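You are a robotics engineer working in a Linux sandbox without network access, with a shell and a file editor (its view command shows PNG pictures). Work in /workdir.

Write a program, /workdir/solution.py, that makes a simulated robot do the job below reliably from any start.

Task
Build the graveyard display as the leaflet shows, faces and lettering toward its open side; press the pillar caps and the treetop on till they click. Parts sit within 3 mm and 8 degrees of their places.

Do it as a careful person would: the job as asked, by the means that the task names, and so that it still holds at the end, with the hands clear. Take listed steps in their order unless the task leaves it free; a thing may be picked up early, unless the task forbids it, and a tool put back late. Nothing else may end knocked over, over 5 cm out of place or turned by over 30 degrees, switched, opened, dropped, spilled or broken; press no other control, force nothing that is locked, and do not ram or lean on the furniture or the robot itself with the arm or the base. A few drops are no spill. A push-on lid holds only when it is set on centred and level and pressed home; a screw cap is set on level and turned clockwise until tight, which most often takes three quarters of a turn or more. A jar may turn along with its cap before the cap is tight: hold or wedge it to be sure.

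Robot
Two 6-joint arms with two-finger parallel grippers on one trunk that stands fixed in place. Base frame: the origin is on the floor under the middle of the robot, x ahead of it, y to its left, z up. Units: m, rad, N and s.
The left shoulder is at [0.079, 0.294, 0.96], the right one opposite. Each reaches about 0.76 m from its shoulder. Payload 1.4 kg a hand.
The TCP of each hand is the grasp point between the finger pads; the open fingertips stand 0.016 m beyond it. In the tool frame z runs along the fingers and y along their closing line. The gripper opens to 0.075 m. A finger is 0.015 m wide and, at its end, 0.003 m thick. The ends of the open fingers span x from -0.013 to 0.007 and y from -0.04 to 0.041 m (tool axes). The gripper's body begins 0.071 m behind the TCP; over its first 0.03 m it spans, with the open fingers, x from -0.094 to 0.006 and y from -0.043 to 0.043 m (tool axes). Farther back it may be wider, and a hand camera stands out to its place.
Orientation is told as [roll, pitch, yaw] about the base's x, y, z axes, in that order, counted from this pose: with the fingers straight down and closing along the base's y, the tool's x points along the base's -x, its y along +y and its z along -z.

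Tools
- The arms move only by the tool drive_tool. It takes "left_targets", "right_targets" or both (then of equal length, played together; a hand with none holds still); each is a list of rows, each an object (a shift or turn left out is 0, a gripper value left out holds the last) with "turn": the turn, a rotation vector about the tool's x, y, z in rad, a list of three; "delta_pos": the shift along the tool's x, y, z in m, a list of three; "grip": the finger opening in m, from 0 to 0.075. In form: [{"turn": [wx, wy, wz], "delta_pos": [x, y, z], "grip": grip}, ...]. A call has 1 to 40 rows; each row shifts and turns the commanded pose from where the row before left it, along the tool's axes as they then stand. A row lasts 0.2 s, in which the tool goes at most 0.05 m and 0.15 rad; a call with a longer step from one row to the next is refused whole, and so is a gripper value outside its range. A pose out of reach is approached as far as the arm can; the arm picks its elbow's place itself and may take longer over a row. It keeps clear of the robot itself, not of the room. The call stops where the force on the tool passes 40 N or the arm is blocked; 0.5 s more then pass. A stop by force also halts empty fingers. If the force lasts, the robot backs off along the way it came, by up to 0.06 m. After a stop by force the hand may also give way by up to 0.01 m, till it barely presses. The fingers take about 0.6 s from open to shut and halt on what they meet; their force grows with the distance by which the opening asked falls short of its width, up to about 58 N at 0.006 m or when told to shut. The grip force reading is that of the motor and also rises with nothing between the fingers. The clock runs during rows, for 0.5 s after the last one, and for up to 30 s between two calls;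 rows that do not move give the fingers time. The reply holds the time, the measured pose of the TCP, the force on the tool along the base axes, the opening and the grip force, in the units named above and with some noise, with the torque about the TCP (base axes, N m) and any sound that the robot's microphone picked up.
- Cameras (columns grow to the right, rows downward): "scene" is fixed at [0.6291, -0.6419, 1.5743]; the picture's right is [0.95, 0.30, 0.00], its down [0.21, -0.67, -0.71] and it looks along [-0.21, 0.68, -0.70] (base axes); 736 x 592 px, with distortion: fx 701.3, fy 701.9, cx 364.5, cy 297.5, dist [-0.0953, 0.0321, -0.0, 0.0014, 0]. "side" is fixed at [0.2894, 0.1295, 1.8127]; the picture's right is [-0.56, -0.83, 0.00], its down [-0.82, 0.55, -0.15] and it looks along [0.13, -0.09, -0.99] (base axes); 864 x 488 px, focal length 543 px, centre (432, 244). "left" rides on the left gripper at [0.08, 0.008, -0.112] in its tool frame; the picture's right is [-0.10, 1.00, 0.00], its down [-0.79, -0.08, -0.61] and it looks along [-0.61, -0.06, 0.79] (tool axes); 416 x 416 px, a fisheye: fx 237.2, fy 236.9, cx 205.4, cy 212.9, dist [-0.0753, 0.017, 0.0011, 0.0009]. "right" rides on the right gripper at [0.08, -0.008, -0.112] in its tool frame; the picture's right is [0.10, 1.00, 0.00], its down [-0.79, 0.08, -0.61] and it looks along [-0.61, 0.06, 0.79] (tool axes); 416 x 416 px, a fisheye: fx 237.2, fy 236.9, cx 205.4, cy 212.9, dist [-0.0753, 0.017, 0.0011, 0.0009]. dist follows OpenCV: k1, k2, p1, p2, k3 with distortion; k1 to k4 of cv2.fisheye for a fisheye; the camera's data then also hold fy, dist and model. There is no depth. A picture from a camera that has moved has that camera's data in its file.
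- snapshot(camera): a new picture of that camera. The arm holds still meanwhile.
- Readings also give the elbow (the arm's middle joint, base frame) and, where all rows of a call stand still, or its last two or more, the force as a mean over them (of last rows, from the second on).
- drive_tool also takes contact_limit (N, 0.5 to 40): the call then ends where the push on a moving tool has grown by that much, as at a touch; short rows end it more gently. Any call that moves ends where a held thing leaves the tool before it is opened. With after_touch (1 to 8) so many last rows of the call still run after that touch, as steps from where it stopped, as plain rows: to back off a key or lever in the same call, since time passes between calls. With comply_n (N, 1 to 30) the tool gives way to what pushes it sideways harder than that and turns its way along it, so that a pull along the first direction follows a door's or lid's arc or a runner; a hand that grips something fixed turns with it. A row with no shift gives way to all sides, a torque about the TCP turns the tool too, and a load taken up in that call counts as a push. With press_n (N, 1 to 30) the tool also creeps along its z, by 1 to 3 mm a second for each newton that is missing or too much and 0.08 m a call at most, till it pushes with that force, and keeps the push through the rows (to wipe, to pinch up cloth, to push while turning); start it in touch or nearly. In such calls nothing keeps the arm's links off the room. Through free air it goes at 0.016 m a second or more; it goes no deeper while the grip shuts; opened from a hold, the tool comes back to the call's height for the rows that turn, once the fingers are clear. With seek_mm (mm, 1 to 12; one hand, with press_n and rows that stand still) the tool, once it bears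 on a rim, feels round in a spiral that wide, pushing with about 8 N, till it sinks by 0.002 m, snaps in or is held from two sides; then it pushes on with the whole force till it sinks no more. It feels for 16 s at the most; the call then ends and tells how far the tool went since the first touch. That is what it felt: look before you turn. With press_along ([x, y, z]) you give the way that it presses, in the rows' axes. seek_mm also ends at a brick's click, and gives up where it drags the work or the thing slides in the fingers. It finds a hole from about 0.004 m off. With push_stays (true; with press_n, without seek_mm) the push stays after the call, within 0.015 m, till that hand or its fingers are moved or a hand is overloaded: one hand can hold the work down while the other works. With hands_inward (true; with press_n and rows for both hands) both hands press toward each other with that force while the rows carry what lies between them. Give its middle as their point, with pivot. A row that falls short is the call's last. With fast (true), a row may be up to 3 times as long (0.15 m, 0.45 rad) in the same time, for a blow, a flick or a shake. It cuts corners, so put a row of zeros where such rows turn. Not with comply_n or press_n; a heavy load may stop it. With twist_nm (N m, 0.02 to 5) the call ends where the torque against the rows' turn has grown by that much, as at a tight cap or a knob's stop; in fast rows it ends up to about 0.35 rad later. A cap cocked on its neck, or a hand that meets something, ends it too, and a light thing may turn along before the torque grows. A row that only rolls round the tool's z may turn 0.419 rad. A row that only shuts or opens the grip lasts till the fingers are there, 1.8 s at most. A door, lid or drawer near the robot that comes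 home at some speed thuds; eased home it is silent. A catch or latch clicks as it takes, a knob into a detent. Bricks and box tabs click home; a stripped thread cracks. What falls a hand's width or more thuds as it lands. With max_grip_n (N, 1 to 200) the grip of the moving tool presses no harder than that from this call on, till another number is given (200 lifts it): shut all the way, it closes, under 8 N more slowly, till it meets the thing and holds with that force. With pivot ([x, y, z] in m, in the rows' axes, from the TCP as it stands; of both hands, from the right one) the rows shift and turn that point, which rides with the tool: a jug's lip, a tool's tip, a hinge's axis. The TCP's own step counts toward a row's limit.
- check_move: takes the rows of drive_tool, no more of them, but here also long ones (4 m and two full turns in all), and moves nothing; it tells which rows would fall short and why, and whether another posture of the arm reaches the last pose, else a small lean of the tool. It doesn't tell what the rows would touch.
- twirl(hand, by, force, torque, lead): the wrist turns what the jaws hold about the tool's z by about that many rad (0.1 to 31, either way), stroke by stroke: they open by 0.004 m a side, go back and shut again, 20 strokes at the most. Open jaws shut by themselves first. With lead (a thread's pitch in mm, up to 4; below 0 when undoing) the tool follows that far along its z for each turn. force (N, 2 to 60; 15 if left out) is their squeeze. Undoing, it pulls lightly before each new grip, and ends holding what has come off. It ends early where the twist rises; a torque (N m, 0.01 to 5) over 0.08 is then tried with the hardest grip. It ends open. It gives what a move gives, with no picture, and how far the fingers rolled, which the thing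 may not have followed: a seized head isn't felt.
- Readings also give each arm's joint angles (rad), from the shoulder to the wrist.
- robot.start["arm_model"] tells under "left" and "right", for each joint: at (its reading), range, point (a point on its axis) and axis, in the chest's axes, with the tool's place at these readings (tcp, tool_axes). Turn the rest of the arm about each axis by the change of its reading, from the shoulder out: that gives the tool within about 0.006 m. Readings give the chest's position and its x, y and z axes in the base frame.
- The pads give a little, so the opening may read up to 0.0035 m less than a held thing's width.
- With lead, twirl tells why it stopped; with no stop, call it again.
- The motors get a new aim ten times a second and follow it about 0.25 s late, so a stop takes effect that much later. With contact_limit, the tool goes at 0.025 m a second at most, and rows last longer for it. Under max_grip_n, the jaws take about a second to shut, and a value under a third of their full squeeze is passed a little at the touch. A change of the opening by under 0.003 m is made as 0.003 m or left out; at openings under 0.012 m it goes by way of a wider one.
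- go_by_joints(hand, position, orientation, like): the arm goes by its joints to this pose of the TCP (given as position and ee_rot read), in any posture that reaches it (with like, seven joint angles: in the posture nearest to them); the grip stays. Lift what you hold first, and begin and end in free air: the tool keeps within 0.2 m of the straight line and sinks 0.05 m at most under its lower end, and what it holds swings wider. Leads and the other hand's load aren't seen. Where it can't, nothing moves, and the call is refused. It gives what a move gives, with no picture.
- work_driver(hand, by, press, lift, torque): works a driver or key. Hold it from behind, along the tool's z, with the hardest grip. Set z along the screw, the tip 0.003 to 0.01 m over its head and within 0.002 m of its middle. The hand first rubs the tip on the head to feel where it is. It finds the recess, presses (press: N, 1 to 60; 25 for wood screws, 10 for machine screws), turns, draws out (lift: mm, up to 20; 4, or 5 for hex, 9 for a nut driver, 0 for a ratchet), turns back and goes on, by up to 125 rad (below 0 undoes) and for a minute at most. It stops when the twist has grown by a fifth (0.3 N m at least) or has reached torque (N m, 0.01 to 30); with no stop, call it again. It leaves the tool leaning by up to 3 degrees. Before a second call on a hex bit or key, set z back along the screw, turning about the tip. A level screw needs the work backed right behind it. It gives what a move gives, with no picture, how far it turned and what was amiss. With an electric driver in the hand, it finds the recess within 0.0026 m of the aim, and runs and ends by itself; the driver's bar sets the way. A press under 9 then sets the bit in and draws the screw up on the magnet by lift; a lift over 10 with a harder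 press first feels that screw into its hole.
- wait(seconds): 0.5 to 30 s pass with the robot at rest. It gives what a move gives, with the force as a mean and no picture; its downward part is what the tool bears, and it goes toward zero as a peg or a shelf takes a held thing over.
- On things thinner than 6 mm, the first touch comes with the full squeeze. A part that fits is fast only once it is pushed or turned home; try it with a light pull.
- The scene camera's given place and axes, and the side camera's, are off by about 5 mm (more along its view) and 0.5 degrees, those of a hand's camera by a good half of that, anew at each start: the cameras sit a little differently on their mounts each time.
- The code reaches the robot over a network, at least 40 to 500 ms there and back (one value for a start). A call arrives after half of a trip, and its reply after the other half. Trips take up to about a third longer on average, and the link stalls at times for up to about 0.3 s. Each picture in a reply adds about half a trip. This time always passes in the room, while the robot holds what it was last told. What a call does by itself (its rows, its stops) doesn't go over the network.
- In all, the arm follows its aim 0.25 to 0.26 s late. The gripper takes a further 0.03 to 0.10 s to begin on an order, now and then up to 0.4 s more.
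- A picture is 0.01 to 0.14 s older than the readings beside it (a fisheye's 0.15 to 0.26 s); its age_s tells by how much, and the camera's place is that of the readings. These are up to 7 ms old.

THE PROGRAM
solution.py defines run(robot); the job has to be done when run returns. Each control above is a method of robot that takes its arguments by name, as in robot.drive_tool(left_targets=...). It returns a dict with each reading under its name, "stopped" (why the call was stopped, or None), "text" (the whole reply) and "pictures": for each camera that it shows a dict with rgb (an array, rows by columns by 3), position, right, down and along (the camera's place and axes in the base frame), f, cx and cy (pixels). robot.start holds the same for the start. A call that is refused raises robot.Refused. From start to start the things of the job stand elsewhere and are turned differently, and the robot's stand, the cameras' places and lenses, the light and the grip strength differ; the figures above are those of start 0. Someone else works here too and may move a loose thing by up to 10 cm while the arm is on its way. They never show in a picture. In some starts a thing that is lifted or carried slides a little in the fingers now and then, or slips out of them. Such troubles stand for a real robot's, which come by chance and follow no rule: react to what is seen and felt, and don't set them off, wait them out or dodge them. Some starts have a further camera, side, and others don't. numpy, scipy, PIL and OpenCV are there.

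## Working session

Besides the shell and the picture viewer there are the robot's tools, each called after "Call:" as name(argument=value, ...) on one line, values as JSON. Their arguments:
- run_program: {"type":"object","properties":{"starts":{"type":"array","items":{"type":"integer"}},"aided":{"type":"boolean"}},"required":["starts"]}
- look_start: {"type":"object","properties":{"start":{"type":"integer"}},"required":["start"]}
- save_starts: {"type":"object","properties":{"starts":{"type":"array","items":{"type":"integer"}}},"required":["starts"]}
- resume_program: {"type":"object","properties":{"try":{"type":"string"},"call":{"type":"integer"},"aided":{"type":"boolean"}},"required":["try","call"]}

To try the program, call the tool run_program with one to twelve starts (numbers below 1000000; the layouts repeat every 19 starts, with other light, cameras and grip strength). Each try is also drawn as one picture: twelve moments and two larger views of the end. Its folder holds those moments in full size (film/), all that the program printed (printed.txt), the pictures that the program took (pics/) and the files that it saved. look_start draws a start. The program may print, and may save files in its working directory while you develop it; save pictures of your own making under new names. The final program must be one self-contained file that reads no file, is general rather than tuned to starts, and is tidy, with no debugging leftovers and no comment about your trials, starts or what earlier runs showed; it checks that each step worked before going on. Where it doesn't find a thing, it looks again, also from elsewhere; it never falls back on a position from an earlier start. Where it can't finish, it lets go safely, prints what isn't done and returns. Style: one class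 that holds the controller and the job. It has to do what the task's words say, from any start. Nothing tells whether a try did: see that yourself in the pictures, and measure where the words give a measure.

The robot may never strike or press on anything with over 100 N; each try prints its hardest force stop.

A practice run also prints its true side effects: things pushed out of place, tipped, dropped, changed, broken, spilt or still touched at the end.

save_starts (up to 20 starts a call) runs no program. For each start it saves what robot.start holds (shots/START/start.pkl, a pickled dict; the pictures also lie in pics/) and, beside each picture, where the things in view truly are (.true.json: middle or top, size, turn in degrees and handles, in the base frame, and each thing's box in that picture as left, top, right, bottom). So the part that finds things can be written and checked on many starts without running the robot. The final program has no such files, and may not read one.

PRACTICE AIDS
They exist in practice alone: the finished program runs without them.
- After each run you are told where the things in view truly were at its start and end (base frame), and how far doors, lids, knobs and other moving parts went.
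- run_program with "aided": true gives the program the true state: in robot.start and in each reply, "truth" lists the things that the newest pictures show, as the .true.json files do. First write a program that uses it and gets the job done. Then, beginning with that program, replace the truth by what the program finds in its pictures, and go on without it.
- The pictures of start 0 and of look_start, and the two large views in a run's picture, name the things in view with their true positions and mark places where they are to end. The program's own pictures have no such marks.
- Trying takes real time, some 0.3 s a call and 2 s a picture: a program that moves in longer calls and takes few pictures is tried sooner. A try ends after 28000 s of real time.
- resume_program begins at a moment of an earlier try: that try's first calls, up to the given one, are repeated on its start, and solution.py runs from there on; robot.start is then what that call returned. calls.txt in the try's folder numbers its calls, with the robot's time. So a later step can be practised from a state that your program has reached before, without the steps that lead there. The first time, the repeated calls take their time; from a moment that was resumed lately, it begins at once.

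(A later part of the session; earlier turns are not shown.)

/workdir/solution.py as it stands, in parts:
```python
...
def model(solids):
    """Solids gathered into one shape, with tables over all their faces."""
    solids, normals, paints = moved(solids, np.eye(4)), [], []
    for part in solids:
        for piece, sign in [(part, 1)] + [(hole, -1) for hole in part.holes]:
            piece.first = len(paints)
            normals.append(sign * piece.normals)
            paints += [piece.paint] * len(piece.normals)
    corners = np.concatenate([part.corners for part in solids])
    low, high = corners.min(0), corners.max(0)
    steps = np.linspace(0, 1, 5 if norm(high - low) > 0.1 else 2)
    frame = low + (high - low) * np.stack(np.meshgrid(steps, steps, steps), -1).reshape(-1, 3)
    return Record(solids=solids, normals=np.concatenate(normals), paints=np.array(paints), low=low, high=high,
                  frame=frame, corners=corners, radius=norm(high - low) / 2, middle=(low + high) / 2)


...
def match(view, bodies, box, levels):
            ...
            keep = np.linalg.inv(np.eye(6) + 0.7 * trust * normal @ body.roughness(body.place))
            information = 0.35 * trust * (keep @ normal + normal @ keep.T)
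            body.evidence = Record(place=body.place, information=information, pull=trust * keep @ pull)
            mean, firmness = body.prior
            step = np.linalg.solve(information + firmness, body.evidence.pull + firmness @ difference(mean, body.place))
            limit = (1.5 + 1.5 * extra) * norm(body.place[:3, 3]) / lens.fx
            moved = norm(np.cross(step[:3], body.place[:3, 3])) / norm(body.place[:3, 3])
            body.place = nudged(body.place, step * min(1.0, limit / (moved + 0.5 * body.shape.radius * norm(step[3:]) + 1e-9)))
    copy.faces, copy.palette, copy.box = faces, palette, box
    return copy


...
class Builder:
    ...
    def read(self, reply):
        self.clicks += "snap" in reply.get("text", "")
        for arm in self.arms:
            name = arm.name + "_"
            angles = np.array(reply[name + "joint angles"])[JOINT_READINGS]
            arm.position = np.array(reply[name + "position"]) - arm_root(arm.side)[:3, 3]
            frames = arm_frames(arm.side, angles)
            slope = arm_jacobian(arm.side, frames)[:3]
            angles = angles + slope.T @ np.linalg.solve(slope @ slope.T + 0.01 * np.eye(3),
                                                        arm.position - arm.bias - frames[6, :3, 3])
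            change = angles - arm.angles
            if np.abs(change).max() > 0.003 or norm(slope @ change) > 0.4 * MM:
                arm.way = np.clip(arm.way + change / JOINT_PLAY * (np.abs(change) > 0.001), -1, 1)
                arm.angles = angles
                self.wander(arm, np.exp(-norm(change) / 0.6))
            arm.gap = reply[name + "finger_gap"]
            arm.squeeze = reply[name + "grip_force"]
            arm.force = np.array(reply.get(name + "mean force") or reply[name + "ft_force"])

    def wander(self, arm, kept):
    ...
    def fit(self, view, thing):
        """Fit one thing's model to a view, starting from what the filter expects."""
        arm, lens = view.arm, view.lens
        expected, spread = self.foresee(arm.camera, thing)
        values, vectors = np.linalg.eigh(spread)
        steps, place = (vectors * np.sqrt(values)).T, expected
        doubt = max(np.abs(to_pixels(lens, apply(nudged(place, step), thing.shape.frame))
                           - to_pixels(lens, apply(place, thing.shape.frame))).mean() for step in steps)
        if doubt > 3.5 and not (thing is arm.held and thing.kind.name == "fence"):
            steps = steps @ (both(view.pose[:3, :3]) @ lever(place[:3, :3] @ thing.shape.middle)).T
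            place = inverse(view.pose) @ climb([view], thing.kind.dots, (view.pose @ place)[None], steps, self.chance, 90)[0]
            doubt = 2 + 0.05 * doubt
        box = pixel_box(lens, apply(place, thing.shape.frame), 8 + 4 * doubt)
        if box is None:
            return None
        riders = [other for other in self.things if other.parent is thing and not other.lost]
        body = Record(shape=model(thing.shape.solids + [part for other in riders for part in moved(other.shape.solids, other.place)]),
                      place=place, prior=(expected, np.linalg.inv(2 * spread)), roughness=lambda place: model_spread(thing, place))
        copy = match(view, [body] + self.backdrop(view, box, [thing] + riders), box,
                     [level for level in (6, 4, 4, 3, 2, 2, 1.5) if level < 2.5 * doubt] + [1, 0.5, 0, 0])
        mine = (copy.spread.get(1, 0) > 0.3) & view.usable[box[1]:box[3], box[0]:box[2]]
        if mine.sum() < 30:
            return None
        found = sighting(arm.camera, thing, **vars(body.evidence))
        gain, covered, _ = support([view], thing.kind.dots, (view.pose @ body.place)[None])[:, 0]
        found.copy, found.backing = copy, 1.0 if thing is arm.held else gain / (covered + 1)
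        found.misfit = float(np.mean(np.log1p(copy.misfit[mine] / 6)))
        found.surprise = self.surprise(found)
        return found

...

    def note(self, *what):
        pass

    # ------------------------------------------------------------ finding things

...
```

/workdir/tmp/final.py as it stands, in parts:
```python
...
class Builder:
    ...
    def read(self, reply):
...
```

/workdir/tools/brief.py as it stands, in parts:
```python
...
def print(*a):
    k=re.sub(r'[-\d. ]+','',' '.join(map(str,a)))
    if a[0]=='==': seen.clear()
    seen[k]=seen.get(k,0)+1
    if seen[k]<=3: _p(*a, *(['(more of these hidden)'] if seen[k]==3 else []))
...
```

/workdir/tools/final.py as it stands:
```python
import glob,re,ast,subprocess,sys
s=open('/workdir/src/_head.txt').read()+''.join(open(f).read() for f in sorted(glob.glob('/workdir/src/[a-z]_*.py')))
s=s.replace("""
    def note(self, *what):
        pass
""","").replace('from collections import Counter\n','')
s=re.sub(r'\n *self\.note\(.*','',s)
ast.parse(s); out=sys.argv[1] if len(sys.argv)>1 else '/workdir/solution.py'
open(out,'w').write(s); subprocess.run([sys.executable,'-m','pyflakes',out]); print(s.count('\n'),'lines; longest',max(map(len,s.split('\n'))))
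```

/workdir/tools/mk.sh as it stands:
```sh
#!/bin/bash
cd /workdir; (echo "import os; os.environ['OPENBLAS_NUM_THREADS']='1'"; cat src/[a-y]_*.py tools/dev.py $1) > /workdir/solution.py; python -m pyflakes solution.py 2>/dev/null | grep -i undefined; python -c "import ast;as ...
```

```bash
cd /workdir && sed -n 2790,3080p tmp/final.py
```

```text
        self.glide(arm, shifted(self.where(arm), Z * 20 * MM - 0.1 * move.shift), 3)
        self.lose(thing)
        self.retreat(arm)

    def press_treetop(self, seat):
        """Press the treetop on with the shut fingers in its fork, holding the trunk upright."""
        tree = self.busy = self.seated[seat.name]
        options, obstacles = [], self.obstacles([tree, self.seated["trunk"]])
        for arm in self.arms:
            tools = self.where(tree) @ FORK_PRESSES
            postures, strain = self.strain(arm, np.array([tools, tools @ pose(-Z * STAND_OFF)]))
            costs = strain.max(0) + np.where(self.room_for(arm, postures[0], 0, obstacles) > 2 * MM, 0, np.inf)
            costs += 0.4 * (np.arange(len(tools)) > 1) + self.chance.exponential(0.3 * tree.failures, len(tools))
            options += [Record(arm=arm, grasp=grasp, opening=0, cost=cost) for grasp, cost in zip(FORK_PRESSES, costs)]
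        move = min(options, key=lambda move: move.cost)
        if not np.isfinite(move.cost):
            raise RuntimeError("the treetop is out of reach")
        self.reach(tree, move)
        home = pose((self.where(self.plinth) @ seat.place)[:3, 3], rot_z(yaw_of(self.where(tree))))
        tree.fast |= self.click(move.arm, FINGERTIPS, apply(home, FORK), 10 if tree.fast else 34)
        self.release(move.arm, 0)
        self.reset(tree, self.plinth, inverse(self.where(self.plinth)) @ home, (1.5, 1.5, 0.5 if tree.fast else 2.5, 2, 2, 3))
        view = self.snapshot(move.arm)
        self.watch_plinth(view)
        if not self.track(view, tree, (6, 6, 2, 6, 6, 8)) and not tree.fast:
            self.lose(tree)
        if not self.done(seat):
            self.doubtful = True
            raise RuntimeError("the treetop is not on yet")

    # ------------------------------------------------------------ moving the plinth within reach

    def hardship(self, places):
        """For poses of the plinth: how hard the arms would find it to fill the open seats."""
        roots = np.array([arm.root.place[:2, 3] for arm in self.arms])
        fetching = (np.maximum(np.linalg.norm(roots - self.where(self.rack)[:2, 3], axis=1) - 0.56, 0) / 0.05) ** 2
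        total = np.zeros(len(places))
        for seat in SEATS:
            if self.done(seat):
                continue
            if seat.kind.name == "fence":
                strains = [self.strain(arm, (places @ seat.place)[:, None] @ FENCE_HOLDS)[1].min(1) for arm in self.arms]
                total += np.minimum(np.min(strains + (fetching - fetching.min())[:, None], 0), 30)
            else:
                distances = np.linalg.norm((places @ seat.place)[:, None, :2, 3] - roots, axis=-1).min(1)
                total += (np.maximum(distances - (0.5 if seat.clicks else 0.54), 0) / (0.04 if seat.clicks else 0.06)) ** 2
        return total

    def better_place(self):
        """A shift of the plinth that is worth making and the parts in its way, or None."""
        here, bench = self.where(self.plinth), self.where(self.rack)
        now = self.hardship(here[None])[0]
        if now < (12 if self.drags else 5):
            return None
        grid = np.stack(np.meshgrid(np.arange(-0.03, 0.42, 0.01), np.arange(-0.175, 0.02, 0.01), [0]), -1).reshape(-1, 3)
        shifts = (apply(bench, grid) - here[:3, 3]) * [1, 1, 0]
        places = np.array([shifted(here, shift) for shift in shifts])
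        corners = (inverse(bench) @ places) @ np.array([(x * MM, y * MM, 0, 1) for x, y in CORNERS.values()]).T
        costs = self.hardship(places) + 6 * np.linalg.norm(shifts, axis=1) + (np.maximum(-0.225 - corners[:, 1].min(1), 0) / 0.015) ** 4
        shifts, costs = shifts[costs < now], costs[costs < now]
        ways = np.linspace(0, 1, 7)[:, None, None, None] * (shifts @ here[:3, :3])[:, None, :2]
        blockers = []
        for thing in self.things:
            points = thinned(apply(inverse(here) @ self.where(thing), thing.kind.points)[:, :2], 0.012)
            if thing is self.leaflet:
                points = apply(inverse(here) @ self.where(thing), np.linspace((-0.21, 0, 0), (0.21, 0, 0), 30))[:, :2]
            if thing.lost or thing is self.plinth or thing.parent is self.plinth:
                continue
            room = np.abs(points - ways).max(-1).min(-1) - 0.084
            if thing in self.parts and thing.parent is None:
                blocking = (room.min(0) < np.minimum(0.012, room[0] - 0.002)) | (room[-1] < 0.012)
                blockers.append((thing, blocking))
                costs = costs + 0.7 * blocking
            else:
                costs = costs + np.where(room.min(0) < np.minimum(0.008, room[0] - 0.001), np.inf, 0)
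        if not len(costs) or costs.min() > now - 2:
            return None
        best = costs.argmin()
        return shifts[best], [thing for thing, blocking in blockers if blocking[best]]

    def drag(self, shift):
        """Slide the plinth, holding it by two free pegs or by a part that stands in a square pocket."""
        self.busy, options = self.plinth, []
        riders = [thing for thing in self.things if thing is self.plinth or thing.parent is self.plinth]
        carriers = {name for seat in SEATS if seat.name in self.seated for name in seat.on}
        for handle in [self.plinth] + [thing for name, thing in self.seated.items() if name not in carriers
                                       and thing.kind.name in ("mound", "headstone", "pillar")]:
            grasps = grasp_table(handle.kind)
            station = self.source_station(handle, grasps)
            station.costs += self.make_station(grasps, shifted(station.place, shift)).costs
            station.checked = np.isinf(station.costs)
            for index, arm in enumerate(self.arms):
                self.check_station(station, grasps, index, np.zeros(len(grasps.costs)), self.obstacles([handle]))
                costs = np.where(station.checked[index], station.costs[index], np.inf)
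                for choice in zip(*np.unravel_index(np.argsort(costs, None)[:5], costs.shape)):
                    move = make_move(arm, grasps, *choice)
                    move.thing, move.cost = handle, costs[choice]
                    postures = self.strain(arm, (shifted(station.place, shift) @ move.grasp)[None])[0]
                    if np.isfinite(move.cost) and self.room_for(arm, postures, move.opening, self.obstacles(riders))[0] > 2 * MM:
                        options.append(move)
        if not options:
            raise RuntimeError("the plinth cannot be brought within reach")
        move = min(options, key=lambda move: move.cost)
        self.pinch(move.thing, move)
        arm, start = move.arm, self.where(move.arm)
        self.glide(arm, shifted(start, shift), 4 + int(norm(shift) / 0.008), 1, free=False)
        place = self.where(arm) @ inverse(start) @ self.where(self.plinth)
        self.reset(self.plinth, None, pose((*place[:2, 3], TABLE), rot_z(yaw_of(place))), (2, 2, 0, 0, 0, 2))
        self.release(arm, move.opening)
        self.drags += 1
        self.need_plinth(self.snapshot(arm))

    # ------------------------------------------------------------ the job

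    def done(self, seat):
        thing = self.seated.get(seat.name)
        if thing and seat.name == "treetop":
            return thing.fast and norm((thing.place[:3, 3] - seat.place[:3, 3])[:2]) < 2.5 * MM
        return bool(thing)

    def locked(self, seat):
        """Whether a seat's part carries another, or is shut in by a cap."""
        return any(seat.name in other.on or other.clicks and set(other.on) & set(seat.on)
                   for other in SEATS if other.name in self.seated and other is not seat)

    def take_stock(self):
        """Count the parts as seated that sit in their seats."""
        for seat in SEATS:
            thing = self.occupant(seat)
            if (seat.name not in self.seated and thing and self.sits(thing, seat) and all(name in self.seated for name in seat.on)
                    and (thing.fast or seat.kind.name != "cap")):
                self.attach(thing, self.plinth)
                self.seated[seat.name] = thing

    def second_opinion(self, view, thing):
        """The step from where a part on the plinth is taken to be to where one view shows it, or None if it is not there.

        What the view cannot tell is not a number."""
        known, doubt = self.covariance.copy(), FENCE_DOUBT if thing.kind.name == "fence" else SEAT_DOUBT
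        self.loosen(thing, doubt)
        found, self.covariance = self.fit(view, thing), known
        if not found or found.misfit > 0.9 or found.backing < -0.1:
            return None
        camera = self.relate(self.plinth, view.arm.camera)[0]
        scaled = both(camera[:3, :3]) * (doubt * UNITS)[:, None]
        left = np.diag(np.linalg.inv(np.eye(6) + scaled @ found.information @ scaled.T))
        return np.where(left < 0.5, difference(camera @ found.place, thing.place), np.nan)

    def audit(self):
        """Look at the display from several sides and count out the parts that most views show to be amiss."""
        seats = [seat for seat in SEATS if seat.name in self.seated]
        middles = np.array([apply(self.where(self.seated[seat.name]), seat.kind.shape.middle) for seat in seats])
        opinions, marked = {seat.name: [] for seat in seats}, [thing for thing in self.seated.values() if thing.kind.face]
        for seat in seats:
            self.seated[seat.name].signs[:] = 0
            if seat.kind.name == "fence":
                self.reset(self.seated[seat.name], self.plinth, seat.place, (0.3, 0.3, 0.3, 0.5, 0.5, 0.3))
        for view in islice(self.views_of(middles + Z * 0.012, np.ones((len(seats), len(SIDES))), self.arms, 0.18), 4):
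            for seat in seats:
                if not self.plinth.lost and self.in_plain_sight(view, self.seated[seat.name]):
                    opinions[seat.name].append(self.second_opinion(view, self.seated[seat.name]))
            expect(view, self.scene(view))
            for thing in marked * (not self.plinth.lost):
                self.read_face(view, thing)
        self.doubtful = self.plinth.lost
        for thing in marked:
            thing.faced = not self.faces_elsewhere(thing)
        for seat in seats[::-1]:
            thing, steps = self.seated[seat.name], [step for step in opinions[seat.name] if step is not None]
            thing.place = nudged(thing.place, np.nanmedian(steps + [np.zeros(6)], 0))
            if thing.fast or self.locked(seat):
                continue
            if len(opinions[seat.name]) > 2 * len(steps):
                self.lose(thing)
            elif not self.sits(thing, seat):
                self.loosen(thing, SEAT_DOUBT)
                self.unseat(thing)

    def fill(self, seat, strays):
        """Make the next move toward filling a seat, if possible with a part that strays on the plinth."""
        things = [arm.held for arm in self.arms if arm.held] or strays or [
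            thing for thing in self.parts if thing.kind is seat.kind and not thing.lost and thing not in self.seated.values()]
        if not things:
            raise RuntimeError(f"no {seat.kind.name} is to be found")
        if not things[0].faced and things[0].parent not in self.arms:
            self.busy = things[0]
            self.inspect(things[0])
        if things[0].faced:
            spins = FACE_SPINS[::3] if seat.name == "treetop" else FACE_SPINS[:1]
            self.carry(things, self.seat_pose(seat) @ spins, seat)
        else:
            spots = self.free_spots(things[0], self.obstacles(things))
            self.carry(things, [pose((x, y, TABLE), rot_z(yaw * DEG)) for x, y in spots for yaw in (-110, -90, -70)])

    def step(self):
        """Do the next thing that the job needs. Tells whether there was any."""
        self.busy, self.reserved = None, []
        held = [arm.held for arm in self.arms if arm.held]
        if not self.surveyed:
            self.survey()
            return True
        if self.plinth.lost:
            self.search(self.plinth)
            return True
        self.take_stock()
        seat = next((seat for seat in SEATS if not self.done(seat)), None)
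        stage = "whole" if seat is None else seat.kind.name if seat.kind.name in ("pillar", "cap") else None
        lost = [thing for thing in self.parts if thing.lost and thing.searches < (4 if seat and thing.kind is seat.kind else 2)]
        strays = [thing for thing in self.parts if not thing.lost and thing not in self.seated.values() and not held
                  and np.all(np.abs(apply(self.relate(self.plinth, thing)[0], thing.shape.middle)[:2]) < 0.09)]
        patience = len(self.seated) + sum(thing.failures for thing in self.parts)
        better = seat and self.plinth.failures < 3 + patience and self.better_place()
        if better:
            swept = [apply(shifted(self.where(self.plinth), k * better[0]), self.plinth.shape.solids[0].corners) for k in (0, 1)]
            self.reserved = [make_obstacle(model([solid(np.vstack(swept) / MM, "grass")]), np.eye(4), 0.012)]
        if self.doubtful and self.seated:
            self.audit()
        elif held and (better or seat is None or held[0].kind is not seat.kind or held[0].setbacks > 1 and held[0].setbacks % 3 != 1):
            self.carry(held)
        elif lost and not held:
            self.search(min(lost, key=lambda thing: thing.searches))
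        elif stage and stage not in self.audited and not held:
            self.audit()
            if all(self.done(other) for other in SEATS[:SEATS.index(seat) if seat else None]):
                self.audited.add(stage)
        elif seat is None:
            return False
        elif any(thing.kind is not seat.kind for thing in strays):
            self.carry([thing for thing in strays if thing.kind is not seat.kind][:1])
        elif better and better[1]:
            self.carry(better[1])
        elif better:
            self.drag(better[0])
        elif seat.name in self.seated:
            self.press_treetop(seat)
        else:
            self.fill(seat, strays)
        return True

    def blame(self, thing):
        """Count a failure against a thing. After every second one a loose part is looked for anew."""
        thing.failures += 1
        thing.setbacks += 1
        if thing.failures % 2 == 0 and thing in self.parts and thing.parent not in self.arms and thing not in self.seated.values():
            self.lose(thing)

    def build(self):
        """Work until the display stands, or until too much has gone wrong."""
        troubles, shaken = 0, False
        for _ in range(200):
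            try:
                if shaken:
                    shaken = False
                    for arm in self.arms:
                        self.retreat(arm)
                if not self.step():
                    break
            except Exception as trouble:
                print(f"Setback: {trouble}.")
                troubles, shaken = troubles + 1, True
                if self.busy:
                    self.blame(self.busy)
                if troubles > 30:
                    break
        self.finish()

    def let_go(self, arm):
        """Lower what the hand holds until it touches, and release it."""
        if arm.held:
            lowest = apply(self.where(arm.held), arm.held.shape.corners)[:, 2].min()
            self.glide(arm, shifted(self.where(arm), Z * (TABLE - lowest)), 12, free=False, contact_limit=8)
            self.release(arm, arm.gap + OPENING)

    def finish(self):
        """Let go, draw both hands clear and say what is not done."""
        for action, arm in product((self.let_go, self.retreat, self.park), self.arms):
            try:
                action(arm)
            except Exception as trouble:
                print(f"Setback with the {arm.name} arm: {trouble}.")
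        undone = [seat.name for seat in SEATS if not self.done(seat)]
        print("Not done: " + ", ".join(undone) + "." if undone else "The graveyard display is built.")


def run(robot):
    Builder(robot).build()
```

```bash
cd /workdir && python - <<'E'
import ast,re,collections
s=open('tmp/final.py').read(); t=ast.parse(s)
names=collections.Counter()
for n in ast.walk(t):
    if isinstance(n,ast.Name) and isinstance(n.ctx,ast.Load): names[n.id]+=1
    if isinstance(n,ast.Attribute) and isinstance(n.ctx,ast.Load): names['.'+n.attr]+=1
for n in t.body:
    if isinstance(n,ast.FunctionDef) and not names[n.name]: print('unused fn',n.name)
    if isinstance(n,ast.Assign):
        for m in ast.walk(n.targets[0]):
            if isinstance(m,ast.Name) and not names[m.id]: print('unused const',m.id)
    if isinstance(n,(ast.Import,ast.ImportFrom)):
        for a in n.names:
            if not names[a.asname or a.name]: print('unused import',a.name)
    if isinstance(n,ast.ClassDef):
        for m in n.body:
            if isinstance(m,ast.FunctionDef) and not names['.'+m.name]: print('unused method',m.name)
# unused locals / args
for f in ast.walk(t):
    if isinstance(f,ast.FunctionDef):
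        loads={n.id for n in ast.walk(f) if isinstance(n,ast.Name) and isinstance(n.ctx,ast.Load)}
        stores={n.id for n in ast.walk(f) if isinstance(n,ast.Name) and isinstance(n.ctx,ast.Store)}|{a.arg for a in f.args.args}
        for x in stores-loads-{'_','self'}: print('unused local',f.name,x)
# attributes stored/keywords of Record never loaded
st=set()
for n in ast.walk(t):
    if isinstance(n,ast.Attribute) and isinstance(n.ctx,ast.Store): st.add(n.attr)
    if isinstance(n,ast.Call) and getattr(n.func,'id','')=='Record': st|={k.arg for k in n.keywords}
print('attrs never read',[a for a in st if not names['.'+str(a)]])
print([ (i+1,len(l)) for i,l in enumerate(s.split('\n')) if len(l)>132])
print(re.findall(r'open\(|pickle|truth|\.note|np\.save|imwrite|import os|import time',s))
E
tail -3 src/b_things.py | cut -c1-100; head -3 src/c_vision.py; for f in src/[a-z]_*.py; do echo $f; head -3 $f | cut -c1-80; done; cat tools/ends.py
```

```text
unused method __init__
unused fn run
unused local support total
attrs never read [None, 'faces', 'low', 'high', 'palette', 'box', 'force']
[(456, 139), (464, 134), (1218, 134), (1562, 134), (1815, 144), (1890, 136), (2051, 133), (2196, 133), (2233, 135), (2246, 134), (2263, 133), (2274, 134), (2419, 135), (2423, 134), (2565, 133), (2569, 138), (2848, 136), (3007, 134)]
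[]
LANDMARKS = dotted(model([solid(block(215, -85, 680, 330, -1, 0), "table"), BENCH.solids[2]] + KINDS
                         + moved(KINDS["stand"].shape.solids, STAND_ON_BENCH)), 2400)
LEAFLET_FOOT = dotted(model([solid([(i * 210, j + 35 * k, 99 * k) for i in (-1, 1) for j in (0, 1) f
# ---------------------------------------------------------------- cameras

SUBPIXELS = np.array([[0.125, -0.375], [0.375, 0.125], [-0.125, 0.375], [-0.375, -0.125]])
src/a_geometry.py
from collections import Counter
from itertools import islice, product
from types import SimpleNamespace as Record
src/b_shapes.py
# ---------------------------------------------------------------- models (sizes

# Tones of the paints, less the table's: logarithms of brightness, of red over g
src/b_things.py
PEGS = np.array([(-38, -2), (-36, -42), (6, -46), (42, -6)])


src/c_vision.py
# ---------------------------------------------------------------- cameras

SUBPIXELS = np.array([[0.125, -0.375], [0.375, 0.125], [-0.125, 0.375], [-0.375,
src/c_vision2.py
# ---------------------------------------------------------------- telling thing

HUE_SPREADS = (np.hypot(0.018, 0.23 * np.linalg.norm(PAINT_TONES[:, 1:], axis=1)
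src/d_arms.py
# ---------------------------------------------------------------- the arms

JOINT_LOW = np.array([-2.583, -1.536, 0.035, -1.536, 0.035, -2.059])
src/d_grasps.py
# ---------------------------------------------------------------- room for the 

def row_of_balls(start, end, radius, count):
src/e_core.py
# ---------------------------------------------------------------- the controlle

class Builder:
src/f_find.py
    # ------------------------------------------------------------ finding thing

    def survey(self):
src/g_plan.py
    # ------------------------------------------------------------ planning

    def obstacles(self, without=()):
src/h_handle.py
    # ------------------------------------------------------------ handling

    def travel(self, arm, tool, gap=None, rest=0):
src/i_job.py
    # ------------------------------------------------------------ moving the pl

    def hardship(self, places):
src/z_run.py


def run(robot):
# ends.py RUNPREFIX [per_run] [first] [count]: tiles the last close-ups of each run -> tmp/a.png
import sys,glob,cv2,numpy as np
per=int(sys.argv[2]) if len(sys.argv)>2 else 2; first=int(sys.argv[3]) if len(sys.argv)>3 else 0; count=int(sys.argv[4]) if len(sys.argv)>4 else 12
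tiles=[]
for d in sorted(glob.glob(f'/workdir/runs/{sys.argv[1]}*'))[first:first+count]:
    fs=sorted([f for f in glob.glob(d+'/pics/*.png') if f.split('/')[-1][0].isdigit()],key=lambda f:int(f.split('/')[-1].split('_')[0]))[-4:]
    c=[]
    for f in fs:
        im=cv2.imread(f); x=im.astype(float); m=(x[...,1]>1.45*x[...,0])&(x[...,1]>1.03*x[...,2])&(x[...,1]>15)
        m=cv2.morphologyEx(m.astype(np.uint8),cv2.MORPH_OPEN,np.ones((3,3))); ys,xs=np.nonzero(m)
        if len(xs)<200: continue
        r=int(max(np.percentile(xs,99)-np.percentile(xs,1),np.percentile(ys,99)-np.percentile(ys,1))*0.72)
        cx,cy=int((np.percentile(xs,99)+np.percentile(xs,1))/2),int((np.percentile(ys,99)+np.percentile(ys,1))/2)
        p=cv2.copyMakeBorder(im,300,300,300,300,0)[cy+300-r:cy+300+r,cx+300-r:cx+300+r]
        p=(255*(p/255.)**0.65).astype(np.uint8)[::-1,::-1]
        p=cv2.resize(p,(330,330),interpolation=cv2.INTER_CUBIC); cv2.putText(p,d.split('start')[-1],(4,16),0,0.55,(0,255,255),2)
        c.append((len(xs),p))
    c=[p for _,p in sorted(c,key=lambda t:-t[0])[:per]]; tiles+=c+[np.zeros((330,330,3),np.uint8)]*(per-len(c))
n=6 if len(tiles)>8 else 4
tiles+=[np.zeros((330,330,3),np.uint8)]*(-len(tiles)%n)
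cv2.imwrite('/workdir/tmp/a.png',np.vstack([np.hstack(tiles[i:i+n]) for i in range(0,len(tiles),n)]))
```

```bash
cd /workdir && grep -n "found.copy\|\.force\b\|\.low\b\|\.high\b" tmp/final.py; printf '\n\n' >> src/b_things.py && cat > tools/final.py <<'E'
import glob,re,ast,sys
s=open('/workdir/src/_head.txt').read()+''.join(open(f).read() for f in sorted(glob.glob('/workdir/src/[a-z]_*.py')))
def cut(old,new=''):
    global s
    assert s.count(old)==1,(old,s.count(old)); s=s.replace(old,new)
cut("""
    def note(self, *what):
        pass
"""); cut('from collections import Counter\n')
s=re.sub(r'\n *self\.note\(.*','',s)
cut("    copy.faces, copy.palette, copy.box = faces, palette, box\n")
cut("found.copy, found.backing = copy, 1.0","found.backing = 1.0")
cut("""            arm.force = np.array(reply.get(name + "mean force") or reply[name + "ft_force"])\n""")
cut("""paints=np.array(paints), low=low, high=high,
                  frame=frame, corners=corners,""","""paints=np.array(paints), frame=frame,
                  corners=corners,""")
ast.parse(s); out=sys.argv[1] if len(sys.argv)>1 else '/workdir/solution.py'
open(out,'w').write(s); print(s.count('\n'),'lines; longest',max(map(len,s.split('\n'))))
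E
python tools/final.py && python -c "
import time;t=time.process_time()
import solution;print(time.process_time()-t)" && cp solution.py tmp/final_070.py
```

```text
1378:            arm.force = np.array(reply.get(name + "mean force") or reply[name + "ft_force"])
1571:        found.copy, found.backing = copy, 1.0 if thing is arm.held else gain / (covered + 1)
3075 lines; longest 144
0.7468790590000001
```

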